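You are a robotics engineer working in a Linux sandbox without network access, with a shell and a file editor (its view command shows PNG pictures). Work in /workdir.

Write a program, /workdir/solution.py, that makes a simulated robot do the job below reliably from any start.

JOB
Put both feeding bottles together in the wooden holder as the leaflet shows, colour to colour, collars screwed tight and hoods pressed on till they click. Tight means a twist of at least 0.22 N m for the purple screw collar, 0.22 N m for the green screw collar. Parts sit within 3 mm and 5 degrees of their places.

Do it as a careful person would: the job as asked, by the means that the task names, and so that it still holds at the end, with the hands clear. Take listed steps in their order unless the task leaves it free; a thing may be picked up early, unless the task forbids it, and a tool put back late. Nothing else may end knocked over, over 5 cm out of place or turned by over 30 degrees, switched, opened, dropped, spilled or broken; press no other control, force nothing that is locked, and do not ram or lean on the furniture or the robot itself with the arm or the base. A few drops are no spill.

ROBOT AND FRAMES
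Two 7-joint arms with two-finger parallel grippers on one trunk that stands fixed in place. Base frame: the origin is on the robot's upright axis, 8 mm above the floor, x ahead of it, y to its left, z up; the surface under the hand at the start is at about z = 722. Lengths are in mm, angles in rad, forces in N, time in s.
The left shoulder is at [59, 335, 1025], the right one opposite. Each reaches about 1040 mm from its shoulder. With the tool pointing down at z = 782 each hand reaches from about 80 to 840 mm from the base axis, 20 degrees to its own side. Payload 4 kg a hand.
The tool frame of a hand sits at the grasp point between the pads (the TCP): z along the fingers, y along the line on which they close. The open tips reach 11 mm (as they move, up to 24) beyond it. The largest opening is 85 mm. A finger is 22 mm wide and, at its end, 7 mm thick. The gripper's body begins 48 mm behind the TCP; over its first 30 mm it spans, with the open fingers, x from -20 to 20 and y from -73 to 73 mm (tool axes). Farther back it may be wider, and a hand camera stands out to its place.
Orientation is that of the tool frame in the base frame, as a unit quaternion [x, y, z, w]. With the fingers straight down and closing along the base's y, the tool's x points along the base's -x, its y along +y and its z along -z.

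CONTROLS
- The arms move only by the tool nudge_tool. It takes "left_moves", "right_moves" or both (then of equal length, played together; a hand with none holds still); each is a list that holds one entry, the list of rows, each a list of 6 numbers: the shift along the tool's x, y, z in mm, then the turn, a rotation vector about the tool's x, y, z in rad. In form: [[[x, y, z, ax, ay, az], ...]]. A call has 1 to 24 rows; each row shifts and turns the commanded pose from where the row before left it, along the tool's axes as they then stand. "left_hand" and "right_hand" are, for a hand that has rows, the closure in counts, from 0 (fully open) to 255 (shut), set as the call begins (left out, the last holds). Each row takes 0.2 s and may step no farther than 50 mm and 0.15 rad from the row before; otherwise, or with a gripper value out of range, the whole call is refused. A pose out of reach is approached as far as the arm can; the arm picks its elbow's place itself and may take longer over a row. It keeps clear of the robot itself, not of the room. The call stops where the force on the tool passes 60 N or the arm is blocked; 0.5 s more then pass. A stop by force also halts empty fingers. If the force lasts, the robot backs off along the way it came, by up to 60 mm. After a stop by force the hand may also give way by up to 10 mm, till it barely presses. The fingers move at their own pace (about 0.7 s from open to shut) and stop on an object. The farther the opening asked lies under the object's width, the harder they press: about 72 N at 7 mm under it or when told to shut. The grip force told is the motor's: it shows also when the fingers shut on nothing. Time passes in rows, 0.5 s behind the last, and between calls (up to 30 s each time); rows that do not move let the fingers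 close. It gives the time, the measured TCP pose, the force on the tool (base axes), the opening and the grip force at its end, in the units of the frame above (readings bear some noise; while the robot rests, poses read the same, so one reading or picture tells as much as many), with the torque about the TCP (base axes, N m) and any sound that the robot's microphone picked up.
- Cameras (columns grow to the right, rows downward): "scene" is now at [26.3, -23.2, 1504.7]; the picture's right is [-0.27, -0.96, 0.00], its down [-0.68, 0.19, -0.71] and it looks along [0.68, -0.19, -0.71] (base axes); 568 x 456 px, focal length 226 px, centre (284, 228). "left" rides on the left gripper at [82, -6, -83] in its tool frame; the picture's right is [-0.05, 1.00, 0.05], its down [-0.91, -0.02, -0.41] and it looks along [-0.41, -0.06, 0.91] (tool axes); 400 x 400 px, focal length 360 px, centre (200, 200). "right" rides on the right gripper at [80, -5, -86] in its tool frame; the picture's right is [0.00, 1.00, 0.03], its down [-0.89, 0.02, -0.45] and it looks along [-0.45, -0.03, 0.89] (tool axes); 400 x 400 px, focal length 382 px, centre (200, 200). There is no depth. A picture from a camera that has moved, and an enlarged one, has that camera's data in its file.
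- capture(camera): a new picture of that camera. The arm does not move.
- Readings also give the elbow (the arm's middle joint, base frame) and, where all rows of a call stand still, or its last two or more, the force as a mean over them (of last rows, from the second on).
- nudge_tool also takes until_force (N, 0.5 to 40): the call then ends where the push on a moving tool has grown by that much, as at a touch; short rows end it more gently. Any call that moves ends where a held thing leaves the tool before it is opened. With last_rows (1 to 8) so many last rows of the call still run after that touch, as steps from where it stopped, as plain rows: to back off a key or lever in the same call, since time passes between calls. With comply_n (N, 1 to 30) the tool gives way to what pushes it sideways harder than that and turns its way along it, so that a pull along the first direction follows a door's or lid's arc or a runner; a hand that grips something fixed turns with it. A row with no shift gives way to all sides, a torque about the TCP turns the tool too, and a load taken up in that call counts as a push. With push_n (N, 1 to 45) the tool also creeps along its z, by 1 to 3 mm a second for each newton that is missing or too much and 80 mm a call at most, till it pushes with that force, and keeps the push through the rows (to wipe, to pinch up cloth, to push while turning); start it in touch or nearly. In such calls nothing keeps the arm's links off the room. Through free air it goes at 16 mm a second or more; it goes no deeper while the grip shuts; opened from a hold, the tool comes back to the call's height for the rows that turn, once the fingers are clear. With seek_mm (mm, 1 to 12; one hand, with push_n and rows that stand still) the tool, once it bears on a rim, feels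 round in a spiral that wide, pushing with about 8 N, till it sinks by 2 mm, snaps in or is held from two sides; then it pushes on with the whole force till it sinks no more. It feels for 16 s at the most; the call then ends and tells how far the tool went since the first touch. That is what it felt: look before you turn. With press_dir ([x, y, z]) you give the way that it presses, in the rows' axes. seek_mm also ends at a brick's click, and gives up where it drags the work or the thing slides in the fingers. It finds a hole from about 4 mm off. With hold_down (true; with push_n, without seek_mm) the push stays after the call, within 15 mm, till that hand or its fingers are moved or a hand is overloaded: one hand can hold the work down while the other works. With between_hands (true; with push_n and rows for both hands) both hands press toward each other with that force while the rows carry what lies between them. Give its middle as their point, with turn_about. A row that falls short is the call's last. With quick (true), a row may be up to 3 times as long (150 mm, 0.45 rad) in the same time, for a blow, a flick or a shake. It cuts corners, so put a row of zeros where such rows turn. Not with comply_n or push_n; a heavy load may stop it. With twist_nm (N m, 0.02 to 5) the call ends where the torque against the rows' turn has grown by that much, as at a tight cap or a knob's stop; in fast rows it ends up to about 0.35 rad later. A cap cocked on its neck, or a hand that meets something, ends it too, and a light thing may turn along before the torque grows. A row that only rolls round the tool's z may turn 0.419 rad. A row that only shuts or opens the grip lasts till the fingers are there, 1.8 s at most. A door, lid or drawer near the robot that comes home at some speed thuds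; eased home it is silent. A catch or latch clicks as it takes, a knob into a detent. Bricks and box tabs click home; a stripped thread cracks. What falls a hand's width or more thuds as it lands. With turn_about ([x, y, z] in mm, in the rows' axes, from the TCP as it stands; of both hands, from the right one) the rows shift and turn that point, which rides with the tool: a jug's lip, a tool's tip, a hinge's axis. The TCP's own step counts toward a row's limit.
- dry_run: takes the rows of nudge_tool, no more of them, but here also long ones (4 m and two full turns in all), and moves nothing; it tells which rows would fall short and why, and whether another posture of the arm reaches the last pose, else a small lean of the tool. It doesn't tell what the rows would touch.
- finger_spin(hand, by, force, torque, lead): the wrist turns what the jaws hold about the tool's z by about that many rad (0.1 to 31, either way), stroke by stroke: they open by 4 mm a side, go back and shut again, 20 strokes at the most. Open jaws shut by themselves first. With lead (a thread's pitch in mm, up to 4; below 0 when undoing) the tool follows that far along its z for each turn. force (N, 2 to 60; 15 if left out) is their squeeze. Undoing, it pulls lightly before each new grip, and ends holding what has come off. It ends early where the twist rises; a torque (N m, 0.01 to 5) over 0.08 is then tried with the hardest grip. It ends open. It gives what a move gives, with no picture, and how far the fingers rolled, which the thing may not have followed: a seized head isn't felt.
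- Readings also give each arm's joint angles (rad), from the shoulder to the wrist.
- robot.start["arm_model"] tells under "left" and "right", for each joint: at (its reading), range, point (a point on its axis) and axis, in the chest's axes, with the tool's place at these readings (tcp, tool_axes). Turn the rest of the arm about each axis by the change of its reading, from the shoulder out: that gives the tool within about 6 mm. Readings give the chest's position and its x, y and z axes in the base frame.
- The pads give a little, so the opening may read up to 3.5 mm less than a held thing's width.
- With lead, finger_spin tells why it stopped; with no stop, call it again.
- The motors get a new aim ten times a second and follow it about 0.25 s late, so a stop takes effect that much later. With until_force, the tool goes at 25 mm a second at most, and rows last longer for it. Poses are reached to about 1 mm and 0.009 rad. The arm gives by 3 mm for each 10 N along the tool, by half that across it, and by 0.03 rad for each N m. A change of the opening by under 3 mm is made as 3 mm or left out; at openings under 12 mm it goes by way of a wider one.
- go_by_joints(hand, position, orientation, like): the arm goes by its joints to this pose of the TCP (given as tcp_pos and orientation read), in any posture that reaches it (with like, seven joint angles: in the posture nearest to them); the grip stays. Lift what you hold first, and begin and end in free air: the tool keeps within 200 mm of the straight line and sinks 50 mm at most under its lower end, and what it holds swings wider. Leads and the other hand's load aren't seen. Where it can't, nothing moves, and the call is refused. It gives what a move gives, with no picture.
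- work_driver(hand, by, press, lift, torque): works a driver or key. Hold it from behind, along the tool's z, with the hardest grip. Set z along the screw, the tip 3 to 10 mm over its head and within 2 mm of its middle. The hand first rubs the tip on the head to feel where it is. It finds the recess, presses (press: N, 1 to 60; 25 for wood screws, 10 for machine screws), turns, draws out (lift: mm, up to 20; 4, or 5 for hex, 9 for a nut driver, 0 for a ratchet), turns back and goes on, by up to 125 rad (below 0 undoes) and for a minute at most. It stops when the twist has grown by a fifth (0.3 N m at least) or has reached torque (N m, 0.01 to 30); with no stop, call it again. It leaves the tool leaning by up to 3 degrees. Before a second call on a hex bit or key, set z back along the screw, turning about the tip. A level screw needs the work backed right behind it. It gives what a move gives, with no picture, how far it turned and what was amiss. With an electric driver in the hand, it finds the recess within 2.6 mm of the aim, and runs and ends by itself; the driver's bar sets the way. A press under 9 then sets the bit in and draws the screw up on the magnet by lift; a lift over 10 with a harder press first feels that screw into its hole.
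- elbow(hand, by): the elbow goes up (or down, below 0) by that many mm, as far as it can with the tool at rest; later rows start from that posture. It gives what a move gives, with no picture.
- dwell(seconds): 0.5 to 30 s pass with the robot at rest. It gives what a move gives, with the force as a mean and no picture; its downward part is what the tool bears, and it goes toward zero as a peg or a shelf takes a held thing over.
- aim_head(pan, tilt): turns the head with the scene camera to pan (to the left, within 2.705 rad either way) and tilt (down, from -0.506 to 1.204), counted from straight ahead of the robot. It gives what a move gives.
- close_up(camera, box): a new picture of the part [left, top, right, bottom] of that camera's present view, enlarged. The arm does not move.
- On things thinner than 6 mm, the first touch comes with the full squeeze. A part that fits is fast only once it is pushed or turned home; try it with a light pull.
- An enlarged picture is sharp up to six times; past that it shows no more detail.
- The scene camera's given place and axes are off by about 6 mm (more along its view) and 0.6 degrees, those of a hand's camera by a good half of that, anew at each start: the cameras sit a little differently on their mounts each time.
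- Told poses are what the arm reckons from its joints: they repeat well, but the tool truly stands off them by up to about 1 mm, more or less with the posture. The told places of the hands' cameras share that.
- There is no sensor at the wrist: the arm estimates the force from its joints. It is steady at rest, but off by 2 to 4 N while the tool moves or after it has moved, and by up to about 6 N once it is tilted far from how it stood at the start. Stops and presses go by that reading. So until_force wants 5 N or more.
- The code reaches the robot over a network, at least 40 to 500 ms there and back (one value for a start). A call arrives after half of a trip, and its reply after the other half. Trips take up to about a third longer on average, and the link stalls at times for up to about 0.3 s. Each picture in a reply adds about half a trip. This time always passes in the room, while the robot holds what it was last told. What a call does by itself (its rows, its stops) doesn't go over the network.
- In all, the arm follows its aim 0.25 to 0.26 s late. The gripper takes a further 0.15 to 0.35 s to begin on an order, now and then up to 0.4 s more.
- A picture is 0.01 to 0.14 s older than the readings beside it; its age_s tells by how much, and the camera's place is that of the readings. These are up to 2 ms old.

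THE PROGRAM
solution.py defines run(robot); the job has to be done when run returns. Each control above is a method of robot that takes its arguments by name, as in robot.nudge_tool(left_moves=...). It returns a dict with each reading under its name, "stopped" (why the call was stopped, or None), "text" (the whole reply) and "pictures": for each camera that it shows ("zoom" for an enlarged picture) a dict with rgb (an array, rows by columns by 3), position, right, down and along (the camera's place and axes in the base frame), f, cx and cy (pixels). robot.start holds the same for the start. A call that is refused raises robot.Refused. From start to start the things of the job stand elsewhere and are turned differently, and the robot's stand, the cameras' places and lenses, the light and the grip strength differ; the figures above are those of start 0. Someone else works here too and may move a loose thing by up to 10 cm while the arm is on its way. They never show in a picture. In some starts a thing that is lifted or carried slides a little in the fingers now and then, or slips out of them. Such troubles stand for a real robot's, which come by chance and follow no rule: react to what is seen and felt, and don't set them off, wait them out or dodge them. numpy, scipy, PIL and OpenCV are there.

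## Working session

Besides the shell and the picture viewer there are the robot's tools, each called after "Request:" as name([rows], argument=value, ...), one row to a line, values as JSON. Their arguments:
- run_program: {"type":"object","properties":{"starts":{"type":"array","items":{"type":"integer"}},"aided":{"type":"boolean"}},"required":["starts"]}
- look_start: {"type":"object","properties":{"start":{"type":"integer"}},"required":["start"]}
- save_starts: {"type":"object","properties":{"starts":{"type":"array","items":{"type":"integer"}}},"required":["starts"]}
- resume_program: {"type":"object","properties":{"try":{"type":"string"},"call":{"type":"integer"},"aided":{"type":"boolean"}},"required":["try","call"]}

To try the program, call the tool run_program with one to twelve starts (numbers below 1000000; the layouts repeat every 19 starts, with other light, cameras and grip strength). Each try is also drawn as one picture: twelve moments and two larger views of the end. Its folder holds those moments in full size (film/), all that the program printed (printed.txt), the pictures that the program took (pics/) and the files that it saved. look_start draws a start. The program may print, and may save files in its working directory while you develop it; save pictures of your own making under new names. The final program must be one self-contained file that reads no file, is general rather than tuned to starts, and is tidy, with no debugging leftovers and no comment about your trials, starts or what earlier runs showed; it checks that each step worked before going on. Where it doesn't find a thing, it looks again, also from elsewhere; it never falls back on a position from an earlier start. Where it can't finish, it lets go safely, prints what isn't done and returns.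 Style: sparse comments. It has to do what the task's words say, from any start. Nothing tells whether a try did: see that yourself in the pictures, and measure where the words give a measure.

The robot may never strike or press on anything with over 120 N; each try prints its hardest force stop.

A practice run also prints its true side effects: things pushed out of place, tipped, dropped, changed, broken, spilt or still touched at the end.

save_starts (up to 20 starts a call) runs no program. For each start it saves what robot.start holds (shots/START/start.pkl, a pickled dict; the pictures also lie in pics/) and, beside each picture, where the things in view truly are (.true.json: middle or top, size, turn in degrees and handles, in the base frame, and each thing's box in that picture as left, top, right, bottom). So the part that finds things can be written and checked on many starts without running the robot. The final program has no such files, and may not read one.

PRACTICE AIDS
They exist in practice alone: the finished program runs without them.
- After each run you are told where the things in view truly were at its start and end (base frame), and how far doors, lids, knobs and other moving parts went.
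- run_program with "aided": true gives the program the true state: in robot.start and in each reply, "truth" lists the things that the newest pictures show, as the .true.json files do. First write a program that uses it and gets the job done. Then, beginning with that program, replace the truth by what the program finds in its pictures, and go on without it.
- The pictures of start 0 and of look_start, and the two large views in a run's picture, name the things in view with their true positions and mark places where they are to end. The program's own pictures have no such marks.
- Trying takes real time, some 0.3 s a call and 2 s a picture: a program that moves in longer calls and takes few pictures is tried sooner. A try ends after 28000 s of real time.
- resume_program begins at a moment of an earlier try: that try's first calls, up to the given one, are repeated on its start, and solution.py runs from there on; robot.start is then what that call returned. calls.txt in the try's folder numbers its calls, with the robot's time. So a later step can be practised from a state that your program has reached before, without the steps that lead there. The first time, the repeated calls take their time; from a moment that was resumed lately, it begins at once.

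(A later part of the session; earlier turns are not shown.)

```bash
cd /workdir && cat src/a_base.py src/e_table.py src/f_arm.py
```

```text
"""Assembles two feeding bottles in their wooden holder.

The head camera maps the table. Every part is a solid of revolution, so the hand
cameras measure it by fitting its outline: on the table, in the fingers and in its
seat. Lengths are in mm; shapes are nominal and share one scale that is measured.
"""
import contextlib
import copy
import itertools
from collections import Counter

import cv2
import numpy as np
from scipy import ndimage
from scipy.optimize import least_squares
from scipy.spatial.distance import cdist
from scipy.spatial.transform import Rotation

UP = np.array([0.0, 0.0, 1.0])
SIDES = {"left": 1, "right": -1}
COLOURS = ("purple", "green")


class Trouble(Exception):
    """A step did not work out."""


class Refusal(Trouble):
    """The robot would not carry out a call."""


# ---------------------------------------------------------------- geometry

def unit(v):
    return v / (np.linalg.norm(v, axis=-1, keepdims=True) + 1e-12)


def length(v):
    return float(np.linalg.norm(v))


def turn(w):
    return cv2.Rodrigues(np.asarray(w, float))[0]


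def turn_of(R):
    return Rotation.from_matrix(R).as_rotvec()


def wrap(a):
    return (a + np.pi) % (2 * np.pi) - np.pi


def heading(v):
    return float(np.arctan2(v[1], v[0]))


def level(a):
    return np.array([np.cos(a), np.sin(a), 0.0])


def angle(a, b):
    return float(np.arccos(np.clip(unit(a) @ unit(b), -1, 1)))


def swing(a, b):
    """The shortest rotation that takes direction a to direction b."""
    w = np.cross(a, b)
    if length(w) < 1e-9:
        w = np.cross(a, [0.6, 0.8, 0.01])
    return turn(unit(w) * angle(a, b))


def at_height(p, z):
    return np.array([p[0], p[1], z], float)


def dots(points):
    """Points as balls (x, y, z, radius) of no size."""
    return np.pad(np.atleast_2d(points), ((0, 0), (0, 1)))


def tool_axes(yaw, tilt=0.0):
    """Fingers down, camera on the side `yaw`, tips leaning to that side by `tilt`."""
    return turn(UP * yaw) @ turn([0, -tilt, 0]) @ np.diag([1.0, -1.0, -1.0])


def tip_reach(opening):
    """How far the finger tips stand beyond the TCP."""
    return float(np.interp(opening, [0, 20, 35, 45, 55, 65, 75, 85], [24.3, 24.1, 23.0, 21.7, 20.0, 17.7, 14.8, 11.2]))


def counts(opening):
    widths, closures = [0, 8.8, 18.5, 35.1, 52.5, 68.4, 85.3], [255, 230, 200, 150, 100, 50, 0]
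    return int(round(float(np.interp(opening, widths, closures))))



# ---------------------------------------------------------------- the table

ORDER = ("bottle", "insert", "tube", "teat", "collar", "hood")
# Height of each part's foot over the bottle's foot: as it is put on, and screwed or pressed home.
PUT_ON = {"bottle": 0, "insert": 114, "tube": 44, "teat": 124, "collar": 118, "hood": 129.3}
HOME = {**PUT_ON, "collar": 110.3, "hood": 122.3}
CELL = 10.0
CELLS = np.stack(np.meshgrid(np.arange(200, 1300, CELL), np.arange(-900, 900, CELL), np.arange(0, 500, CELL),
                             indexing="ij"), axis=-1)


def sort_of(kind, colour):
    return kind, None if kind in PAINTS else colour


class Table:
    """What is known of the table and the things on it."""

    def __init__(self):
        self.z, self.scale, self.tint = 728.0, 1.0, np.array([-0.24, 0.17, -0.52])
        self.rim = self.holder = self.stand = self.clutter = None
        self.loose = []
        self.stacks = {colour: [] for colour in COLOURS}

    def bodies(self, but=()):
        every = [self.holder, self.stand, *self.loose, *self.stacked()]
        return [b for b in every if b and b not in but]

    def stacked(self):
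        return [b for stack in self.stacks.values() for b in stack]

    def perched(self, body):
        """Whether a part leans or lies on something other than the table."""
        return body.bottom > self.z + 9 or min(abs(body.lean - lean) for lean in [0, *FALLEN[body.kind]]) > 0.06

    def afloat(self, body, but=()):
        """Whether a pose is one that a part could not stay in, having nothing to lean on."""
        return self.perched(body) and self.clearance(dots(body.surface), but) > 8

    def inset(self, p):
        return cv2.pointPolygonTest(self.rim, (float(p[0]), float(p[1])), True)

    def bare_points(self):
        points = CELLS[::2, ::2, 0].reshape(-1, 3) + UP * self.z
        if self.rim is None:
            return points[(abs(points[:, :2] - [600, -50]) < [170, 400]).all(axis=1)]
        return points[[self.inset(p) > 20 for p in points]]

    def poses(self, kind, colour, fallen):
        """The ways in which a thing may rest on the table."""
        upright = Body(kind, UP * self.z, self.scale, colour=colour)
        if kind == "holder":
            return [upright.posed(upright.p, turn(UP * a)) for a in HEADINGS / 2]
        poses = [upright.posed(upright.at(SHAPES["stand"].floor)) if kind == "tube" else upright]
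        for lean in FALLEN[kind] if fallen else ():
            poses += leaning(upright, lean, self.z)
        return poses

    def hole(self, colour):
        return self.holder.hole(1 if colour == "purple" else -1)

    def seat(self, kind, colour, heights=PUT_ON):
        """Where a part's foot goes."""
        hole, stack = self.hole(colour), self.stacks[colour]
        return at_height(stack[0].p if stack else hole, hole[2] + heights[kind] * self.scale)

    def rim_of(self, colour):
        """The height that a part has to clear on its way to a seat."""
        return max(b.top[2] for b in [self.holder, *self.stacks[colour]])

    def move_holder(self, holder):
        """Takes the holder's new place, with what stands in it. Its x axis starts out to the left."""
        if holder.R[:, 0] @ (self.holder.R[:, 0] if self.holder else [0, 1, 0]) < 0:
            holder = holder.turned(turn(UP * np.pi), holder.p)
        self.holder = holder.posed(at_height(holder.p, self.z), turn(UP * heading(holder.R[:, 0])))
        for colour in COLOURS:
            self.move_stack(colour, self.hole(colour))

    def move_stack(self, colour, place):
        for body in self.stacks[colour]:
            body.p = at_height(place, body.p[2])

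    def missing(self, known):
        sorts = [sort_of(kind, colour) for kind in ORDER for colour in COLOURS]
        for body in known:
            if body.sort in sorts:
                sorts.remove(body.sort)
        return sorts

    def take_in(self, view, held=()):
        """Renews the map from a view of the whole table; what is hidden now stays where it was."""
        self.tint = Sighting(view, self).top_tint()
        sighting = Sighting(view, self)
        self.rim = sighting.rim()
        if self.stacked():
            holder = sighting.follow_holder()
            moved = max(min(length(holder.hole(a) - self.holder.hole(b)) for a in (1, -1)) for b in (1, -1))
            if holder.score > 0.3 and moved > 6:
                self.move_holder(holder)
        else:
            for holder in sighting.find([("holder", None)], []):
                self.move_holder(holder)
        remembered, self.loose = self.loose, [b for b in self.loose if self.perched(b)]
        known = self.bodies(but=[self.stand])
        self.loose += sighting.find(self.missing([*known, *held]), known)
        covered = sighting.covered(self.bodies())
        for body in remembered:
            apart = all(length(body.middle - b.middle) > 25 for b in self.loose)
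            if apart and body.sort in self.missing([*self.bodies(), *held]) and covered[view.mask(body)].mean() > 0.3:
                self.loose.append(body)
        tubes = [b for b in self.loose if b.kind == "tube" and b.lean < 0.3]
        if tubes:
            stand = sighting.find_stand(tubes, self.bodies(but=[self.stand]))
            self.stand = stand if stand.score > 0.4 else self.stand
        self.map_clutter(sighting)

    def map_clutter(self, sighting):
        """Whatever else stands on the table is taken to fill the space that it hides."""
        other = ~sighting.painted["table"] & ~grown(sighting.covered(self.bodies()), 5 / sighting.grain)
        filled = sighting.sample(opened(other, 24 / sighting.grain), CELLS + UP * self.z)
        filled[..., 0] &= np.array([[self.inset(p) > 10 for p in row] for row in CELLS[:, :, 0]])
        filled = np.logical_and.accumulate(filled & (CELLS[..., 2] < 290), axis=2)
        filled[-1, -1, 0] = True
        self.clutter = ndimage.distance_transform_edt(~filled) * CELL - CELL / 2

    def clearance(self, balls, but=()):
        """The least gap between balls (x, y, z, radius) and the things on the table."""
        points, radii = balls[:, :3], balls[:, 3]
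        cells = (points - CELLS[0, 0, 0] - UP * self.z) / CELL
        gap = (ndimage.map_coordinates(self.clutter, cells.T, order=1, mode="nearest") - radii).min()
        for body in self.bodies(but):
            if (np.linalg.norm(points - body.middle, axis=1) - radii).min() - body.span < min(gap, 80):
                gap = min(gap, (body.distance(points) - radii).min())
        return min(gap, 80)

    def free_spots(self):
        """Some bare places that both hands reach, the best first."""
        def room(spot):
            balls = np.array([[*spot, 25], [*(spot + UP * 110), 55]])
            return min(self.clearance(balls) + 25, self.inset(spot) - 15)

        grid, spots = [np.array([x, y, self.z]) for x in range(420, 721, 20) for y in range(-320, 321, 20)], []
        for spot in sorted(grid, key=lambda spot: 0.1 * length(spot[:2] - [500, 0]) - room(spot)):
            if not spots or (cdist([spot], spots).min() > 70 and room(spot) > 66):
                spots.append(spot)
        return spots


# ---------------------------------------------------------------- arms

LINKS = (420.8, 314.4, 309.5)
PAD = 11
PAD_BALLS = 12
# An arm that is held farther than this off its aim counts as blocked.
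MOST_GIVE = 38


class Rig:
    """The robot with its latest readings."""

    def __init__(self, robot):
        self.robot, self.readings = robot, robot.start

    def call(self, control, **arguments):
        try:
            reply = getattr(self.robot, control)(**arguments)
        except self.robot.Refused as refusal:
            raise Refusal(f"{control} was refused: {refusal}") from None
        if "left_tcp_pos" in reply:
            self.readings = reply
        return reply


class Hand:
    """One arm. `held` is the body in its fingers, in the tool's frame."""

    def __init__(self, rig, name):
        self.rig, self.name, self.side = rig, name, SIDES[name]
        self.shoulder = np.array(rig.readings["chest position"]) + [60, 329 * self.side, 0]
        self.signs = np.array([-self.side, 1, self.side, 1, self.side, 1, self.side])
        self.rest = self.shoulder + [270, 190 * self.side, 35], tool_axes(0.6 * self.side)
        view = View.of(rig.readings["pictures"][name])
        self.lens = View(view.rgb, (view.eye - self.p) @ self.R, view.axes @ self.R, view.f, view.centre)
        self.camera_error, self.table_tint = np.zeros(6), np.zeros(3)
        self.held = None

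    def reading(self, what):
        return np.array(self.rig.readings[f"{self.name}_{what}"], float)

    @property
    def p(self):
        return self.reading("tcp_pos")

    @property
    def R(self):
        return Rotation.from_quat(self.reading("orientation")).as_matrix()

    @property
    def q(self):
        return self.reading("joint angles") * self.signs

    @property
    def opening(self):
        return float(self.reading("grip_width"))

    @property
    def grips(self):
        return self.reading("grip_force") > 0.7 and self.opening > 3

    @property
    def load(self):
        return self.held.carried(self.p, self.R)

    @property
    def load_tilt(self):
        return float(np.arctan2(self.held.axis[0], -self.held.axis[2]))

    def leaning_out(self, place, lean, yaw, tilt):
        """Tool axes that lean from the shoulder toward a place; the yaw counts from that direction."""
        return turn(UP * heading(place - self.shoulder)) @ turn([0, -lean, 0]) @ tool_axes(yaw, tilt)

    def joints(self, p, R, like=np.zeros(7)):
        """The joint angles for a pose with the elbow up and the forearm rolled as in `like`, or None."""
        upper, fore, hand = LINKS
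        wrist = p - R[:, 2] * hand - self.shoulder
        bend = (wrist @ wrist - upper ** 2 - fore ** 2) / (2 * upper * fore)
        if not -0.78 < bend < 0.93 or wrist[0] < 120:
            return None
        elbow = np.arccos(bend)
        lift = angle(wrist, UP) - np.arcsin(fore * np.sin(elbow) / length(wrist))
        M = (turn(UP * heading(wrist)) @ turn([0, lift + elbow, 0])).T @ R
        roll = like[4] + wrap(2 * (heading(M[:, 2]) - like[4])) / 2
        M = turn(-UP * roll) @ M
        q = np.array([heading(wrist), lift, 0, elbow, roll, np.arctan2(M[0, 2], M[2, 2]),
                      np.arctan2(-M[1, 0], -M[1, 1])])
        return q if abs(q[5]) < 1.95 and (abs(q[6]) < 2.85 or like.any()) else None

    def chain(self, q):
        """The shoulder, elbow, wrist and TCP at these joint angles, and the tool's axes."""
        points, R = [self.shoulder], np.eye(3)
        for k, link in enumerate(LINKS):
            R = R @ turn(UP * q[2 * k]) @ turn([0, q[2 * k + 1], 0])
            points.append(points[-1] + R[:, 2] * link)
        return np.array(points), R @ turn(UP * (q[6] + np.pi))

    def balls(self, p, R, q, opening):
        """Balls (x, y, z, radius) that fill the finger pads, then the rest of the hand and the arm."""
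        half, tip = opening / 2, tip_reach(opening)
        finger = np.array([(6, half + 4, tip - 5, 5.5), (5, half + 7, tip - 15, 8), (5, half + 7, tip - 29, 8),
                           (8, half + 10, tip - 44, 10), (7, half + 25, tip - 53, 11),
                           (7, half / 2 + 44, tip - 77, 12), (7, 62, tip - 101, 12), (0, 13, -71, 21)])
        fingers = (finger[:, None] * [[1, 1, 1, 1], [-1, 1, 1, 1], [1, -1, 1, 1], [-1, -1, 1, 1]]).reshape(-1, 4)
        camera = self.lens.eye - 17 * self.lens.axes[2]
        balls = np.vstack([fingers, [(*camera, 24), (-45, 0, -106, 28), (58, 20, -160, 32), (58, -20, -160, 32)],
                           [(0, 0, z, 45) for z in (-135, -190, -250)]])
        balls[:, :3] = p + balls[:, :3] @ R.T
        joints = self.chain(q)[0]
        arm = np.vstack([np.linspace(joints[0], joints[1], 7), np.linspace(joints[1], joints[2], 7)])
        return np.vstack([balls, np.c_[arm, np.full(len(arm), 58)]])

    def present_balls(self):
        return self.balls(self.p, self.R, self.q, self.opening)

    def nudge(self, rows, **options):
        for first in range(0, len(rows), 24):
            moves = {f"{self.name}_moves": [np.array(rows[first:first + 24], float).tolist()]}
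            reply = self.rig.call("nudge_tool", **moves, **options)
            if reply["stopped"]:
                break
        return reply

    def follow(self, poses, **options):
        path = [(self.p, self.R), *poses]
        return self.nudge([[*(b - a) @ A, *turn_of(A.T @ B)] for (a, A), (b, B) in zip(path, path[1:])], **options)

    def move(self, p, R=None, step=30.0, **options):
        """A straight move in rows of at most `step` mm."""
        p0, R0 = self.p, self.R
        w = np.zeros(3) if R is None else turn_of(R @ R0.T)
        n = int(max(length(p - p0) / step, length(w) / 0.12)) + 1
        return self.follow([(p0 + (p - p0) * k / n, turn(w * k / n) @ R0) for k in range(1, n + 1)], **options)

    def settle(self, p, R):
        """A straight move that is repeated till the tool is just there."""
        for _ in range(3):
            if self.move(p, R)["stopped"]:
                raise Trouble(f"the {self.name} hand was stopped on its way")
            if length(self.p - p) < 0.5:
                break

    def swing_to(self, p, R, q):
        """Goes by the joints to a pose and a posture, in legs that are straight enough to be taken as they are."""
        def leg(place, axes, posture):
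            reply = self.rig.call("go_by_joints", hand=self.name, position=place.tolist(),
                                  orientation=Rotation.from_matrix(axes).as_quat().tolist(),
                                  like=(posture * self.signs).tolist())
            if reply["stopped"] or length(self.p - place) > 15:
                raise Trouble(f"the {self.name} hand was stopped on its way: {reply['stopped']}")

        def legs(n):
            for between in np.linspace(self.q, q, n + 1)[1:-1]:
                joints, axes = self.chain(between)
                with contextlib.suppress(Refusal):
                    leg(joints[-1], axes, between)
            leg(p, R, q)

        arc = np.array([self.chain(between)[0][-1] for between in np.linspace(self.q, q, 12)])
        bulge = cdist(arc, np.linspace(arc[0], arc[-1], 30)).min(axis=1).max()
        sag = arc[[0, -1], 2].min() - arc[:, 2].min()
        try:
            legs(int(np.sqrt(max(bulge / 150, sag / 30))) + 1)
        except Refusal:
            legs(5)

    def grip(self, opening):
        for _ in range(5):
            if not self.nudge([np.zeros(6)] * 3, **{f"{self.name}_hand": counts(opening)})["stopped"]:
                break

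    def press(self, force):
        """Pushes straight down with a force, or till something snaps. Gives the way back and whether it did."""
        height, idle = self.p[2], self.reading("contact_force")[2]
        depth, push, stiffness, snapped = 0.0, 0.0, 2.6, False
        while push < force - 3 and not snapped:
            step = min((force - push) / stiffness, MOST_GIVE - max(idle, 0) - depth + height - self.p[2])
            if step < 1:
                break
            reply = self.move(self.p - UP * step, step=4)
            snapped = any(sound in str(reply.get("heard")) for sound in ("snap", "click"))
            if reply["stopped"]:
                return np.zeros(3), snapped
            gain = self.reading("contact_force")[2] - idle - push
            depth, push, stiffness = depth + step, push + gain, np.clip(gain / step, 1.4, 5)
            if height - self.p[2] > 18:
                break
        return UP * depth, snapped

    def camera(self, p, R):
        lens = self.lens
        return View(lens.rgb, p + R @ lens.eye, lens.axes @ R.T, lens.f, lens.centre).corrected(self.camera_error)

    def screens(self, p, R):
        """What of the hand hides things from its camera."""
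        return [Fingers(p, R, self.opening)] + ([self.held.carried(p, R)] if self.held else [])

    def look(self, body=None, margin=0.0):
        """A picture, enlarged to a body and a margin round it."""
        if body is None:
            picture = self.rig.call("capture", camera=self.name)["pictures"][self.name]
        else:
            view = self.camera(self.p, self.R)
            pixels = np.clip(view.project(body.surface), 0, view.size)
            side = np.ptp(pixels, axis=0).max() + 2 * margin / view.mm_per_pixel(body.middle)
            side = int(np.clip(side, view.size.min() / 6, view.size.min()))
            corner = np.clip((pixels.min(axis=0) + pixels.max(axis=0) - side) / 2, 0, view.size - side).astype(int)
            box = [*corner.tolist(), *(corner + side).tolist()]
            picture = self.rig.call("close_up", camera=self.name, box=box)["pictures"]["zoom"]
        return View.of(picture).corrected(self.camera_error)
```

```bash
cd /workdir && sed -n 1,400p src/h_job.py
```

```text
# ---------------------------------------------------------------- the job

SURE = 0.38
TOUCH = 7
PUSH = 50
# The twist asked for, and what the torque reading may add in a slow turn.
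PROOF = 0.22 + 0.14
# A grip makes these oval, so they are let go this far over their seats and then pushed home.
SOFT = {"teat": 7, "hood": 0}
FLANGE = 2.2


def name_of(kind, colour):
    return f"{colour} {kind}" if kind not in PAINTS else f"{kind} of the {colour} bottle"


def solve_cameras(marks, sights):
    """The hand cameras' errors, the marks' places, the table's height and the scale.

    Each hand saw one mark from several sides: `sights` holds its (view, fitted body) pairs.
    """
    def unpack(x):
        rows = x[2:].reshape(-1, 8)
        return rows[:, :6], [Body(mark.kind, [*row[6:], x[0]], x[1], colour=mark.colour)
                             for mark, row in zip(marks, rows)]

    def misfit(x):
        out = []
        for error, mark, pairs in zip(*unpack(x), sights):
            out.append(error / [2.5, 2.5, 2.5, 0.005, 0.005, 0.005])
            for view, body in pairs:
                true = view.corrected(error)
                seen = view.axes @ (body.middle - view.eye) * mark.scale / body.scale
                off = true.axes @ (mark.middle - true.eye) - seen
                out.append((off - 0.7 * unit(seen) * (off @ unit(seen))) / 0.25)
        return np.concatenate(out)

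    start = np.concatenate([[marks[0].p[2], marks[0].scale], *([0] * 6 + [*mark.p[:2]] for mark in marks)])
    result = least_squares(misfit, least_squares(misfit, start, x_scale="jac").x, x_scale="jac", loss="soft_l1")
    return *unpack(result.x), float(np.sqrt(np.mean(result.fun ** 2)))


class Strokes:
    """Turns a collar on, gripping it anew at `yaw` for each stroke."""

    def __init__(self, hand, collar, home, yaw, tilt, pressing):
        self.hand, self.collar, self.home, self.yaw, self.tilt, self.pressing = hand, collar, home, yaw, tilt, pressing
        self.lead = 0.5 * collar.scale

    def regrip(self, under):
        """Goes back and shuts the fingers to `under` mm less than the collar's width; gives their force."""
        hand, now = self.hand, heading(np.cross(UP, self.hand.R[:, 1]))
        by = (self.yaw - now + 0.5) % (2 * np.pi) - 0.5
        poses = [grasp_pose(self.collar, a, self.tilt) for a in np.linspace(now, now + by, int(abs(by) / 0.14) + 2)]
        if hand.follow(poses)["stopped"]:
            raise Trouble("the hand met something beside the collar")
        if length(hand.p - poses[-1][0]) > 0.7:
            hand.move(*poses[-1])
        hand.grip(0 if self.pressing else width_of(self.collar) - under)
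        if not hand.grips or abs(hand.opening - width_of(self.collar)) > 6:
            raise Trouble("the fingers missed the collar")
        return float(hand.reading("grip_force"))

    def twist(self, by, step, torque):
        """Turns and lets go; tells whether the torque was reached."""
        hand, collar = self.hand, self.collar
        back = hand.press(min(PUSH, hand.reading("grip_force") / 2))[0] if self.pressing else None
        p, R = hand.p, hand.R
        turns = [(turn(-UP * a), 2 + self.lead * a) for a in np.linspace(0, by, int(by / step) + 2)]
        stopped = hand.follow([(collar.p + T @ (p - collar.p) - UP * down, T @ R) for T, down in turns],
                              twist_nm=torque)["stopped"]
        if not stopped:
            collar.p[2] = max(self.home, collar.p[2] - self.lead * by)
        if not stopped and self.pressing:
            hand.move(hand.p + back)
        hand.grip(width_of(collar) + SNUG)
        return "torque" in str(stopped)

    def run_down(self, stroke, again):
        """Turns the collar to its stop with a grip that can slip, then tries it slowly with the full grip."""
        def proved():
            force = self.regrip(20)
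            return self.twist(min(stroke, 0.3), 0.02, PROOF if again else np.clip(0.009 * force, PROOF, 0.6))

        to_go, under = (self.collar.p[2] - self.home) / self.lead, 7
        for turned in np.arange(stroke, to_go + stroke + 8, stroke):
            under = np.clip(under * 35 / self.regrip(under), 3, 20)
            if (self.twist(stroke, 0.12, 0.5) or turned > to_go + 1) and proved() and proved():
                return True
        return False


class Job:
    def __init__(self, robot):
        self.rig = Rig(robot)
        self.hands = [Hand(self.rig, name) for name in SIDES]
        self.table = Table()
        self.plan = Planner(self.table, self.hands)
        self.head_error = np.zeros(6)
        self.marks, self.sights, self.mark_pixels, self.poor_marks = [], [], [], []
        self.overview = None
        self.misses, self.fumbles, self.slides_left, self.lost = 0, 0, 3, {}
        self.staged = self.doubtful = self.felt_empty = None
        self.turned, self.fast, self.finished = [], [], False

    # moving about

    def travel(self, hand, p, R):
        path = self.plan.path(hand, p, R)
        if not path:
            raise Trouble(f"the {hand.name} hand has no clear way")
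        up, over, down, posture = path
        for pose, far in ((up, False), (over, True), (down, False)):
            shift, spin = length(pose[0] - hand.p), length(turn_of(pose[1] @ hand.R.T))
            if far and (shift > 90 or spin > 0.2):
                hand.swing_to(*pose, posture)
            elif (shift > 3 or spin > 0.02) and hand.move(*pose)["stopped"]:
                raise Trouble(f"the {hand.name} hand was stopped on its way")

    def park(self, hand):
        if length(hand.p - hand.rest[0]) > 20:
            self.travel(hand, *hand.rest)

    def rise(self, hand):
        """Lifts the hand straight up till it and its load are clear."""
        p, R = hand.p, hand.R
        top = p
        for up in range(0, 160, 10):
            q = hand.joints(p + UP * up, R)
            if q is not None:
                top = p + UP * up
                if self.plan.gap(hand, top, R, q) > 15:
                    break
        if top[2] > p[2] + 1:
            hand.move(top, step=12)

    def approach(self, hand, p, R, body):
        """Takes the hand near (p, R), to where it sees a body."""
        self.travel(hand, *self.plan.vantage(hand, p, R, body))

    def line_up(self, hand, p, R):
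        """Brings the hand from where it looked to just at or over (p, R)."""
        if length((hand.p - p)[:2]) > 25 or hand.p[2] < p[2] - 15 or length(turn_of(R @ hand.R.T)) > 0.2:
            self.travel(hand, p, R)
        hand.settle(at_height(p, hand.p[2]), R)

    # looking

    def survey(self):
        """Maps the table from a mosaic of the head camera's close-ups."""
        for hand in self.hands:
            self.park(hand)
        whole = View.of(self.rig.call("capture", camera="scene")["pictures"]["scene"])
        self.table.rim = Sighting(whole, self.table).rim()
        pixels = whole.project(np.array([[*p, self.table.z + up] for p in self.table.rim for up in (0, 60)]))
        zoom = 800 / whole.f
        tile = (whole.size / zoom).astype(int)
        low, high = (np.clip(v, 0, whole.size - tile) for v in (pixels.min(axis=0), pixels.max(axis=0) - tile))
        mosaic = View(cv2.resize(whole.rgb, None, fx=zoom, fy=zoom), whole.eye, whole.axes, whole.f * zoom,
                      (whole.centre + 0.5) * zoom - 0.5)
        steps = [np.linspace(a, b, int(np.ceil((b - a) / n)) + 1).astype(int) for a, b, n in zip(low, high, tile)]
        for corner in itertools.product(*steps):
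            box = np.r_[corner, corner + tile].tolist()
            part = View.of(self.rig.call("close_up", camera="scene", box=box)["pictures"]["zoom"])
            k = mosaic.f / part.f
            cv2.warpAffine(part.rgb, np.c_[k * np.eye(2), mosaic.centre - k * part.centre], mosaic.size.tolist(),
                           mosaic.rgb, cv2.INTER_LINEAR, cv2.BORDER_TRANSPARENT)
        self.overview = mosaic.cropped((low + high + tile) / 2 * zoom, ((high - low + tile) / 2 + [10, 50]) * zoom)
        self.read_overview()

    def read_overview(self):
        self.table.take_in(self.overview.corrected(self.head_error), [h.held for h in self.hands if h.held])

    def sweep(self, likely):
        """Takes a hand's camera over some likely places, then over the whole table; gives (hand, sighting)."""
        table = self.table
        grid = [np.array([x, y, table.z]) for x in (470, 660, 850) for y in range(-560, 561, 280)]
        looks = [(at_height(spot, table.z), 350, *way) for way in ((0, 0.4), (1.5, 0), (-1.5, 0)) for spot in likely]
        looks += [(spot, 420, 0, 0.4) for spot in sorted(grid, key=lambda spot: length(spot - likely[0]))]
        for spot, distance, yaw, tilt in looks:
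            hand = min(self.hands, key=lambda h: length(h.shoulder - spot))
            tools = [hand.leaning_out(spot, lean, yaw, tilt) for lean in (0, 0.2, 0.4, 0.6, -0.3)]
            poses = [(spot - R @ (hand.lens.eye + distance * hand.lens.axes[2]), R) for R in tools]
            self.park(self.plan.other(hand))
            for pose in self.plan.clear_poses(hand, poses, 20)[:1]:
                self.travel(hand, *pose)
                yield hand, Sighting(hand.look(), table)

    def find_holder(self):
        table = self.table
        for _, sighting in self.sweep([np.array([*table.rim.mean(axis=0), table.z])]):
            for holder in sighting.find([("holder", None)], table.bodies()):
                return table.move_holder(holder)
        raise Trouble("the holder is nowhere to be seen")

    def hunt(self, sort):
        """Looks from nearby for a part that the head camera does not show well."""
        for hand, sighting in self.sweep([*self.lost.get(sort, []), self.table.holder.p]):
            for guesses in sighting.hints(*sort):
                match = self.glance(hand, guesses[0], 25)
                body = wobbled(match, [match(guess, ASKEW, 8, 4) for guess in guesses])
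                if body.score > SURE + 0.08 and sighting.paint_area(body) > 60:
                    return body
        raise Trouble(f"the {sort[0]} is nowhere to be seen")

    def locate(self, sort):
        table = self.table
        if self.misses >= 2:
            self.misses, table.loose = 0, [b for b in table.loose if b.sort != sort]
        elif all(b.sort != sort for b in table.loose):
            self.survey()
        if all(b.sort != sort for b in table.loose):
            table.loose.append(self.hunt(sort))
        return [b for b in table.loose if b.sort == sort]

    def screens(self, hand, body):
        return hand.screens(hand.p, hand.R) + self.table.bodies(but=[body])

    def calibrate(self, hand):
        """Finds the error of a hand's camera by looking at one small part from several sides."""
        table = self.table

        def unfitness(body):
            room = table.clearance(dots(body.at(90)), [body])
            return (abs(length((body.p - hand.shoulder)[:2]) - 480) / 100 + (80 - room) / 25 + 5 * body.lean
                    + ("insert", "collar", "teat").index(body.kind) / 2 - 2 * body.score
                    + 3 * sum(length(body.p - p) < 20 for p in self.poor_marks))

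        mark = min((b for b in table.loose if b.kind in ("insert", "collar", "teat")), key=unfitness, default=None)
        if mark is None:
            raise Trouble("no small part is to be seen")
        self.park(self.plan.other(hand))
        self.poor_marks.append(mark.p)
        guess, pairs = mark, []
        for yaw, tilt, distance in ((0, 0, 230), (-2, 0, 190), (0, 0.45, 200), (0, -0.2, 300), (2, 0, 190)):
            tools = [hand.leaning_out(mark.p, lean, yaw, tilt) for lean in np.arange(0, 1, 0.1)]
            poses = [(guess.middle - R[:, 2] * (distance + more), R) for R in tools for more in (0, 60)]
            poses = self.plan.clear_poses(hand, poses, 35)
            if not poses:
                continue
            self.travel(hand, *poses[0])
            search = 24 if pairs else 42
            view, screens = hand.look(guess, search), self.screens(hand, mark)
            free = freedom((10, 10, 10), (0.005, 0.005, 0))
            body = clearest(fit(view, guess.posed(guess.p + k * (guess.middle - view.eye)), free, screens, search)
                            for k in np.linspace(-0.12, 0.12, 13))
            if body.score > SURE:
                pairs.append((view, body))
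                middle = view.on_plane(view.project(body.middle), mark.middle[2])
                scale = body.scale * length(middle - view.eye) / length(body.middle - view.eye)
                guess = Body(mark.kind, at_height(middle, mark.p[2]), scale, colour=mark.colour)
            elif not pairs:
                break
        if len(pairs) < 4:
            raise Trouble(f"the {hand.name} camera lost sight of its mark")
        errors, marks, misfit = solve_cameras([*self.marks, guess], [*self.sights, pairs])
        if misfit > 1.5:
            raise Trouble(f"the {hand.name} camera's views disagree")
        self.marks, self.poor_marks = marks, []
        self.sights.append(pairs)
        self.mark_pixels.append(self.overview.corrected(self.head_error).project(mark.middle))
        hand.table_tint = np.median(np.vstack([tints(view.rgb).reshape(-1, 3) for view, _ in pairs]), axis=0)
        for each, error in zip(self.hands, errors):
            each.camera_error = error
        table.z, table.scale, table.loose = marks[0].p[2], marks[0].scale, []
        self.align_head()

    def align_head(self):
        """Corrects the head camera so that it sees the marks where the hands measured them."""
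        spread = np.array([5, 5, 8, 0.008, 0.008, 0.008])
        places = np.array([mark.middle for mark in self.marks])

        def misfit(x):
            return np.r_[x, (self.overview.corrected(x * spread).project(places) - self.mark_pixels).ravel()]

        self.head_error = least_squares(misfit, np.zeros(6)).x * spread
        self.read_overview()

    def glance(self, hand, body, margin):
        """Takes a close-up of a body. Gives a function that fits a guess to it, by outline and by colour."""
        view, screens = hand.look(body, margin), self.screens(hand, body)
        painted = paints(tints(view.rgb) - hand.table_tint, self.table.tint, hue_only=True)

        def match(guess, free, search, reach=2.0, tries=1):
            seen = clearest(fit(view, guess, free, screens, search, reach, rank=rank) for rank in range(tries))
            if seen.bottom < self.table.z or (guess.bottom < self.table.z + 2 and abs(free[2]).max() < 1):
                seen.p = seen.p + along_sight(view, seen, self.table.z)
            seen.score *= min(1, 2 * paint_share(view, painted, seen, screens), 3 * share_shown(view, seen, screens))
            # A bare bottle neck looks much like an insert.
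            seen.score *= 0.8 if seen.kind == "insert" else 1
            return seen

        return match

    def examine(self, hand, body, search):
        """Measures a loose part anew and enters it in the map."""
        table, match = self.table, self.glance(hand, body, search + 4)
        seen = match(body, ASKEW if table.perched(body) else sliding(body, 4, 0.7), search, tries=4)
        if search > 10:
            plain = body.lean < 0.1 and seen.score > 0.55
            guesses = [pose.posed(pose.p + at_height(body.middle - pose.middle, 0))
                       for pose in table.poses(*body.sort, fallen=True) if abs(pose.axis[2]) > 0.99 or not plain]
            rivals = [seen, clearest(match(guess, sliding(guess, 4, 0.7), search, 3) for guess in guesses)]
            rivals += [] if plain else [wobbled(match, rivals)]
            doubts = 0.08 * table.perched(body), 0.02, 0.1
            seen = rivals[np.argmax([b.score - d - 0.2 * table.afloat(b, [body]) for b, d in zip(rivals, doubts)])]
        table.loose.remove(body)
        if seen.score < SURE:
            self.misses, self.lost[body.sort] = self.misses + 1, [body.middle]
            raise Trouble(f"the {body.kind} is not where it was seen")
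        table.loose.append(seen)
        self.staged = seen if body is self.staged else None
        return seen

    def examine_held(self, hand):
        """Measures how the load sits in the fingers."""
        if not hand.grips:
            raise Trouble(f"the {hand.held.kind} has slipped out of the fingers")
        seen = fit_held(hand.look(hand.load, 10), hand.load, Fingers(hand.p, hand.R, hand.opening))
        if seen.score < 0.8 * SURE:
            raise Trouble(f"the {seen.kind} does not sit in the fingers as it should")
        hand.held = seen.seen_from(hand.p, hand.R)

    def base_of(self, colour):
        """The thing by which the next part's seat is measured."""
        return ([self.table.holder] + [b for b in self.table.stacks[colour] if b.kind != "tube"])[-1]

    def examine_fixed(self, hand, colour):
        """Measures anew where a bottle, or its empty hole, is."""
        table, body = self.table, self.base_of(colour)
        seen = self.glance(hand, body, 16)(body, sliding(body, 3, 0.7), 14, tries=4)
        if seen.score < 0.85 * SURE:
            raise Trouble(f"the {body.kind} is not where it was")
        if body is table.holder:
            table.move_holder(seen)
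        else:
            table.move_stack(colour, seen.p)

    # handling

    def lower(self, hand, p, R, step=2.5):
        """Moves down to p, feeling for a touch; tells how far short it ended."""
        touches = 0
        for _ in range(12):
            before = hand.p[2]
            goal = p if before - p[2] < 16 * step else at_height(p, before - 12 * step)
            touched = bool(hand.move(goal, R, step, until_force=TOUCH)["stopped"])
            touches += touched
            if hand.p[2] < p[2] + 2.7 or hand.p[2] > before - 0.7 or touches == 3 or (goal is p and not touched):
                break
        return hand.p[2] - p[2]

    def pick(self, hand, body, yaw, tilt):
        """Lifts a part, unless it turns out to lie in a way that needs another grip; tells whether it did."""
        table, width, planned = self.table, width_of(body, tilt), body
        self.park(self.plan.other(hand))
        hand.grip(width + SPARE)
        p, R = grasp_pose(body, yaw, tilt)
        rise = UP * max(55, body.surface[:, 2].max() + 40 - p[2])
        self.approach(hand, p + rise, R, body)
        for search in (22, 8, 8, 8):
            if search > 10 or share_shown(hand.camera(hand.p, hand.R), body, self.screens(hand, body)) > 0.3:
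                body = self.examine(hand, body, search)
            if angle(planned.axis, body.axis) > 0.3 or abs(planned.middle[2] - body.middle[2]) > 15:
                return False
            self.fumbles += search > 10
            body.R = swing(planned.axis, body.axis) @ planned.R
            p, R = grasp_pose(body, yaw, tilt)
            slack = 7 if table.perched(body) else 3
            if length(hand.p - p) < slack:
                break
            if search > 10:
                self.line_up(hand, p + rise, R)
            else:
                hand.settle(at_height(p, hand.p[2]), R)
            if self.lower(hand, p, R, 5) > slack:
                raise Trouble(f"the fingers met something beside the {body.kind}")
        hand.settle(p, R)
        closed = width - {"teat": 8 * body.scale, "hood": 4.5}.get(body.kind, 7)
        hand.grip(closed)
        least, more = (4, 3.3) if body.kind in SOFT else (40, 7)
        if hand.reading("grip_force") < least:
            hand.grip(closed - more)
        table.loose.remove(body)
        if not hand.grips or hand.opening > width + 4:
            hand.grip(width + SPARE)
            raise Trouble(f"the fingers missed the {body.kind}")
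        squash = min(1, hand.opening / width) if body.kind in SOFT else 1
        held = Body(body.kind, body.p, body.scale, body.R @ turn(UP * yaw), body.colour, squash)
        hand.held = held.seen_from(hand.p, hand.R)
        hand.held.p[1] -= hand.held.at(GRIPS[body.kind][1])[1]
        if hand.move(hand.p + rise, step=12)["stopped"] or not hand.grips:
            raise Trouble(f"the {body.kind} did not come up with the hand")
        self.misses = self.fumbles = 0
        return True

    def upright_pose(self, hand, R, foot, axis=UP):
        """The tool's pose, near R, in which its load stands at `foot`."""
```

```bash
cd /workdir && sed -n 400,768p src/h_job.py
```

```text
        """The tool's pose, near R, in which its load stands at `foot`."""
        R = swing(R @ hand.held.axis, axis) @ R
        return foot - R @ hand.held.p, R

    def release(self, hand):
        """Lets go and lifts the hand clear; gives the body as it was left."""
        load = hand.load
        hand.grip(width_of(load, hand.load_tilt) + SPARE)
        hand.held = None
        hand.move(hand.p + UP * max(40, load.surface[:, 2].max() + 38 - hand.p[2]), step=15)
        return Body(load.kind, load.p, load.scale, load.R, load.colour)

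    def set_down(self, hand, goal, R):
        """Puts the load on a bare place of the table."""
        self.travel(hand, *self.upright_pose(hand, R, goal.p + UP * 40, goal.axis))
        self.examine_held(hand)
        p, R = self.upright_pose(hand, hand.R, goal.p, goal.axis)
        hand.settle(p + UP * 12, R)
        self.lower(hand, p - UP, R)
        self.table.loose.append(goal.posed(at_height(self.release(hand).p, goal.p[2])))

    def drag(self, body):
        """Draws a part that the fingers cannot get round to a freer place."""
        self.misses += 1
        hand, p, R, _ = self.plan.dragging(body)
        self.park(self.plan.other(hand))
        self.approach(hand, p + UP * 60, R, body)
        body = self.examine(hand, body, 22)
        hand, p, R, shift = self.plan.dragging(body)
        self.park(self.plan.other(hand))
        self.travel(hand, p + UP * 60, R)
        hand.grip(0)
        self.table.loose.remove(body)
        self.misses, self.fumbles, self.lost[body.sort] = 0, 0, [body.middle + shift]
        on_it = hand.move(p, step=2.5, until_force=5)["stopped"]
        hand.move(hand.p + shift - UP * 3 * bool(on_it), step=4, until_force=2 * TOUCH)
        hand.move(hand.p + UP * 50, step=15)
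        hand.grip(40)

    def bring_near(self, hand, R, seat):
        """Carries the load low over the table, as far toward its seat as there is room."""
        for _ in range(2):
            ends = [at_height(p, self.table.z + 60) for p in (seat, hand.load.p)]
            feet = np.linspace(*ends, int(length(ends[1] - ends[0]) / 30) + 1)[:-2]
            for pose in self.plan.clear_poses(hand, [self.upright_pose(hand, R, foot) for foot in feet], 25):
                path = self.plan.path(hand, *pose)
                if path and path[1][0][2] < pose[0][2] + 65:
                    self.travel(hand, *pose)
                    break

    def put_on(self, hand, colour):
        """Sets the load into its seat on one of the bottles."""
        table, kind, self.doubtful = self.table, hand.held.kind, colour
        stack, seat, rim = table.stacks[colour], table.seat(kind, colour), table.rim_of(colour)
        placed = hand.held.posed(seat, np.eye(3))
        cost, yaw = self.plan.best_yaw(hand, placed, hand.load_tilt, stack, rim + 45 - seat[2])
        if not np.isfinite(cost):
            raise Trouble("its seat is out of reach with this grip")
        R = tool_axes(yaw, hand.load_tilt)
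        self.bring_near(hand, R, seat)
        for _ in range(4):
            p, R = self.upright_pose(hand, R, at_height(seat, rim + 22))
            self.approach(hand, p, R, self.base_of(colour))
            self.examine_fixed(hand, colour)
            self.examine_held(hand)
            seat = table.seat(kind, colour)
            p, R = self.upright_pose(hand, hand.R, seat)
            self.travel(hand, p + UP * (rim + 20 - seat[2]), R)
            hand.settle(p + UP * (rim + 5 - seat[2]), R)
            goal = p + UP * SOFT.get(kind, -1)
            short = self.lower(hand, goal, R)
            if short > 6 and kind not in SOFT and hand.grips:
                hand.nudge([np.zeros(6)] * 5, push_n=10, seek_mm=4, press_dir=(-UP @ hand.R).tolist())
                short = self.lower(hand, at_height(hand.p, goal[2]), R)
            if 2.7 < short < 10 and kind not in SOFT and hand.grips:
                back, _ = hand.press(PUSH / 2)
                short = hand.p[2] - goal[2]
                hand.move(hand.p + back)
            if short < 6 or not hand.grips:
                break
            hand.move(p + UP * (rim + 22 - seat[2]), step=10)
        else:
            raise Trouble(f"the {kind} does not go into its seat")
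        felt_home, self.felt_empty = hand.grips and short < 2.7, None
        stack.append(self.release(hand).posed(seat, np.eye(3)))
        if not self.seated(hand, colour):
            raise Trouble(f"the {kind} is not in its seat")
        if felt_home and kind in ("insert", "tube") and stack[-1].p[2] < seat[2] + 2.5:
            self.fast.append(stack[-1])
        self.doubtful, self.plan.tried = None, []

    def seated(self, hand, colour):
        """Looks whether the newest part of a bottle sits upright on it; if not, it counts as loose again."""
        table, stack = self.table, self.table.stacks[colour]
        part = stack[-1]
        self.approach(hand, hand.p, hand.R, part)
        table.loose = [b for b in table.loose if b.sort != part.sort or not table.perched(b)]
        match, free = self.glance(hand, part, 14), freedom((2, 2, 2), (0.04, 0.04, 0))
        home, put_on = (table.seat(part.kind, colour, heights) for heights in (HOME, PUT_ON))
        seen = clearest(match(part.posed(at_height(home, z)), free, search)
                        for z in np.arange(home[2], put_on[2] + 6, 3.5) for search in (0, 12))
        for lift, lean, a in itertools.product((7, 18), (0.1, 0.4, 0.7), HEADINGS[::4]):
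            if seen.score < 0.45 and part not in self.turned + self.fast:
                askew = part.posed(put_on + UP * lift)
                askew = match(askew.turned(turn(level(a) * lean), askew.middle), 2.5 * free, 16, 3)
                seen = askew if askew.score > max(seen.score, SURE) + 0.08 else seen
        if seen.score > 0.85 * SURE and seen.lean < 0.2 and seen.p[2] < put_on[2] + 10:
            table.move_stack(colour, seen.p)
            part.p[2] = max(seen.p[2], home[2]) if part.kind != "bottle" and part not in self.fast else home[2]
            return True
        if part in self.turned:
            raise Trouble("the collar is not where it was")
        stack.pop()
        table.loose += [seen] if seen.score > SURE else []
        return False

    def review(self, colour):
        """Finds out how far a bottle has really got; its next part may be on it if that is not on the table."""
        table, stack = self.table, self.table.stacks[colour]
        missing = table.missing(table.stacked() + [b for b in table.loose if not table.perched(b)])
        for sort in [sort_of(kind, colour) for kind in ORDER[len(stack):][:1]]:
            if sort in missing and set(stack[1:]) <= set(self.fast) and colour != self.felt_empty:
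                stack.append(Body(sort[0], table.seat(sort[0], colour), table.scale, colour=sort[1]))
        before = list(table.loose)
        while stack and set(table.loose) <= set(before):
            hand, R = self.plan.reach_for(stack[-1], stack + [b for b in table.loose if table.perched(b)])
            self.park(self.plan.other(hand))
            self.approach(hand, stack[-1].top + UP * 60, R, stack[-1])
            if self.seated(hand, colour):
                break
        self.doubtful = None
        self.read_overview()

    def add(self, kind, colour):
        """Fetches a part and puts it on its bottle, with stops on the table where it has to be gripped anew."""
        table = self.table
        for hand in self.hands:
            if hand.held:
                return self.put_on(hand, colour)
        for _ in range(8):
            self.doubtful = colour
            bodies = self.locate(sort_of(kind, colour))
            seat, stack = table.seat(kind, colour), table.stacks[colour]
            side = np.sign(seat[1] - table.holder.p[1])
            body = max(bodies, key=lambda b: side * b.p[1] + 2000 * (b is self.staged or table.perched(b)))
            self.doubtful = colour if table.perched(body) else None
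            errand = body, body.posed(seat, np.eye(3)), stack, table.rim_of(colour) + 45 - seat[2]
            (cost, hand, tilt, yaw, _), apart = self.plan.carry(*errand)
            goal = None
            if cost >= (12 if kind == "tube" or body is self.staged else apart + 0.6):
                detour = self.plan.stopover(*errand)
                if detour[0] < cost + 2 and (cost == np.inf or body is not self.staged):
                    cost, hand, tilt, yaw, goal_yaw, goal = detour
            if cost == np.inf or (self.fumbles >= 3 and body.lean > 0.3):
                self.drag(body)
                continue
            self.plan.tried.append((hand, tilt))
            if self.pick(hand, body, yaw, tilt):
                if not goal:
                    return self.put_on(hand, colour)
                self.set_down(hand, goal, goal.R @ tool_axes(goal_yaw, tilt))
                self.staged = table.loose[-1]
            self.plan.tried.pop()
        raise Trouble(f"the {kind} cannot be gripped well")

    def enclose(self, hand, colour, k, yaw, tilt, rise, low=None):
        """Brings the open fingers down round the holder (k = 0) or the k-th part of a bottle."""
        def part():
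            return [self.table.holder, *self.table.stacks[colour]][k]

        hand.grip(width_of(part()) + SNUG)
        p, R = grasp_pose(part(), yaw, tilt, low)
        self.approach(hand, p + UP * rise, R, self.base_of(colour))
        self.examine_fixed(hand, colour)
        p, R = grasp_pose(part(), yaw, tilt, low)
        self.line_up(hand, p + UP * rise, R)
        if self.lower(hand, p, R, 5) > 3:
            raise Trouble(f"the fingers met something beside the {part().kind}")
        hand.settle(p, R)

    def clamp(self, hand, body):
        hand.grip(width_of(body) - 14)
        if not hand.grips:
            raise Trouble(f"the fingers missed the {body.kind}")

    def slide_holder(self):
        """Slides the empty holder a little, by the wood between its holes, if both hands need that to get at it."""
        table, self.slides_left = self.table, self.slides_left - 1
        place, grip = self.plan.holder_place()
        if grip:
            hand, yaw, tilt = grip
            self.park(self.plan.other(hand))
            self.enclose(hand, COLOURS[0], 0, yaw, tilt, 60)
            self.clamp(hand, place)
            p, R = grasp_pose(place, yaw, tilt)
            hand.move(p + UP, R, step=4, until_force=2 * TOUCH)
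            hand.grip(width_of(place) + SNUG)
            hand.move(hand.p + UP * 60, step=15)
            table.move_holder(place)
            self.approach(hand, hand.p, hand.R, table.holder)
            self.examine_fixed(hand, COLOURS[0])
            self.survey()
        self.slides_left = 0

    def screw(self, colour):
        """Screws a collar tight. The other hand holds the bottle; where it cannot, the bottle is pressed down."""
        table, stack = self.table, self.table.stacks[colour]
        bottle, collar = stack[0], stack[-1]
        home, again = table.seat("collar", colour, HOME)[2], collar in self.turned
        _, turning, hold = self.plan.screwing(stack)
        if not turning:
            raise Trouble("the collar is out of reach")
        hand, yaw, tilt, stroke = turning
        helper, self.doubtful = self.plan.other(hand), colour
        self.park(hand if hold else helper)
        if hold:
            self.enclose(helper, colour, 1, *hold, 130 * table.scale, STEADY_AT)
            self.clamp(helper, bottle)
        self.enclose(hand, colour, len(stack), yaw - stroke / 2, tilt, 65)
        self.turned.append(collar)
        tight = Strokes(hand, collar, home, yaw, tilt, pressing=not hold).run_down(stroke, again)
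        hand.move(hand.p + UP * 65, step=15)
        self.seated(hand, colour)
        if hold:
            self.park(hand)
            helper.grip(width_of(bottle) + SNUG)
            helper.move(helper.p + UP * 130 * table.scale, step=15)
        if not tight or collar.p[2] > home + (3 if again else 1.2):
            raise Trouble("the collar has not come tight yet")
        self.mark_fast(colour)

    def mark_fast(self, colour):
        part = self.table.stacks[colour][-1]
        part.p = self.table.seat(part.kind, colour, HOME)
        self.fast.append(part)
        self.doubtful = None

    def push_home(self, colour):
        """Presses a bottle's newest part home with the finger tips, a teat by its flange, and feels how it stands."""
        table, stack = self.table, self.table.stacks[colour]
        part, self.doubtful = stack[-1], colour
        hand, R = self.plan.reach_for(part, stack)
        opening, ledge = (width_of(part) + 2.7, FLANGE) if part.kind == "teat" else (0, part.shape.height)
        tip = lowest_tip(R, opening)
        self.park(self.plan.other(hand))
        self.approach(hand, part.top - tip + UP * 30, R, self.base_of(colour))
        self.examine_fixed(hand, colour)
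        self.travel(hand, part.top - tip + UP * 30, R)
        hand.grip(opening)
        hand.settle(part.top - tip + UP * (12 - opening), R)
        home = part.posed(table.seat(part.kind, colour, HOME))
        short = self.lower(hand, home.at(ledge) - tip, R)
        back, snapped = hand.press(18 if part.kind == "tube" or (part.kind == "teat" and short < 1.5) else PUSH)
        proud = (hand.p + tip - home.at(ledge))[2]
        hand.move(hand.p + back + UP * (30 + opening), step=15)
        hand.grip(width_of(part) + SPARE)
        if proud < -5.5 and part.kind == "insert":
            self.felt_empty = colour
            stack.pop()
        if part not in stack or not self.seated(hand, colour) or (proud < -5.5 and not snapped):
            raise Trouble(f"the {part.kind} has left its seat")
        if proud > 5.5 and part.p[2] > home.p[2] + 3 and not snapped:
            table.loose.append(stack.pop())
            self.doubtful = None
        if proud > (4.5 if snapped else 2):
            raise Trouble(f"the {part.kind} does not go home")
        self.mark_fast(colour)

    def look_over(self):
        """Makes sure that the finished bottles still stand upright in their holes."""
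        self.survey()
        table, view = self.table, self.overview.corrected(self.head_error)
        table.move_holder(Sighting(view, table).follow_holder())
        for *_, collar, _ in table.stacks.values():
            seen = fit(view, collar, sliding(collar, 6, 0.7), table.bodies(but=[collar]), search=10, reach=3)
            if seen.score < SURE or length(seen.p - collar.p) > 9:
                raise Trouble(f"the {collar.colour} bottle does not stand as it should")
        self.finished = True

    # keeping on

    def withdraw(self, keep):
        """Frees and parks the hands. They put down what they hold, but may `keep` a tube, which cannot stand."""
        for hand in sorted(self.hands, key=lambda h: h.R[2, 2]):
            if hand.held and not hand.grips:
                self.lost[hand.held.sort], hand.held = [hand.p], None
            if hand.reading("contact_force")[2] > 12:
                hand.move(hand.p + UP * 0.7 * hand.reading("contact_force")[2])
            if not hand.held:
                hand.grip(hand.opening + 15)
            self.rise(hand)
            if hand.held and not (keep and hand.held.kind == "tube"):
                self.put_aside(hand)
            self.park(hand)

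    def put_aside(self, hand):
        """Lowers the load onto a bare place and lets go; upright if the arm can, but a tube aslant."""
        leans = (1.5, -1.5, 1, -1, 0.5, -0.5) if hand.held.kind == "tube" else (0, None)
        for lean, spot, a in itertools.product(leans, self.table.free_spots()[:10], (0, 0.8, -0.8)):
            R = turn(UP * (heading(spot - hand.shoulder) + a - heading(np.cross(UP, hand.R[:, 1])))) @ hand.R
            R = R if lean is None else self.upright_pose(hand, R, spot, turn(R[:, 1] * lean) @ UP)[1]
            load = hand.held.carried(spot - R @ hand.held.middle, R).resting(spot[2])
            p = load.p - R @ hand.held.p
            over = p + UP * 40, R
            clear = hand.joints(p, R) is not None and self.plan.clear_poses(hand, [over], 25)
            if clear and self.plan.path(hand, *over):
                self.travel(hand, *over)
                break
        self.lower(hand, hand.p - UP * (hand.load.bottom - self.table.z + 1), hand.R)
        self.release(hand)

    def recover(self, keep):
        self.withdraw(keep)
        self.survey()
        if self.doubtful and not any(hand.held for hand in self.hands):
            self.review(self.doubtful)

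    def begin(self):
        self.rig.call("aim_head", pan=0.0, tilt=0.9)
        for hand in self.hands:
            hand.swing_to(*hand.rest, hand.joints(*hand.rest))
        self.survey()

    def steps_left(self):
        """What is still to do, in the leaflet's order, as (name, method, arguments)."""
        table = self.table
        if table.clutter is None:
            yield "looking over the table", self.begin, []
        for hand in self.hands[len(self.marks):]:
            yield f"checking the {hand.name} camera", self.calibrate, [hand]
        if not table.holder:
            yield "finding the holder", self.find_holder, []
        if self.slides_left:
            yield "bringing the holder within reach", self.slide_holder, []
        far_first = sorted(COLOURS, key=lambda colour: -table.seat("bottle", colour)[0]) if table.holder else COLOURS
        for (k, kind), colour in itertools.product(enumerate(ORDER), far_first):
            stack = table.stacks[colour]
            if len(stack) <= k:
                yield f"placing the {name_of(kind, colour)}", self.add, [kind, colour]
            if k and not (len(stack) > k and stack[k] in self.fast):
                fasten = self.screw if kind == "collar" else self.push_home
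                yield f"fastening the {name_of(kind, colour)}", fasten, [colour]
        if not self.finished:
            yield "checking the finished bottles", self.look_over, []

    def run(self):
        failures, upset = Counter(), False
        while (step := next(self.steps_left(), None)) and failures[step[0]] < 10:
            name, method, arguments = step
            if upset and self.table.clutter is not None:
                method, arguments = self.recover, [failures[name] == 1]
            upset = not attempt(name, method, *arguments)
            failures[name] += upset
        any(attempt("drawing back", self.withdraw, False) for _ in range(3))
        left = [name for name, _, _ in self.steps_left()]
        print("Not done: " + ", ".join(left) if left else "Both bottles are put together.")


def attempt(name, method, *arguments):
    try:
        method(*arguments)
    except Exception as trouble:
        print(f"While {name}: {trouble}")
        return False
    return True


def run(robot):
    Job(robot).run()
```

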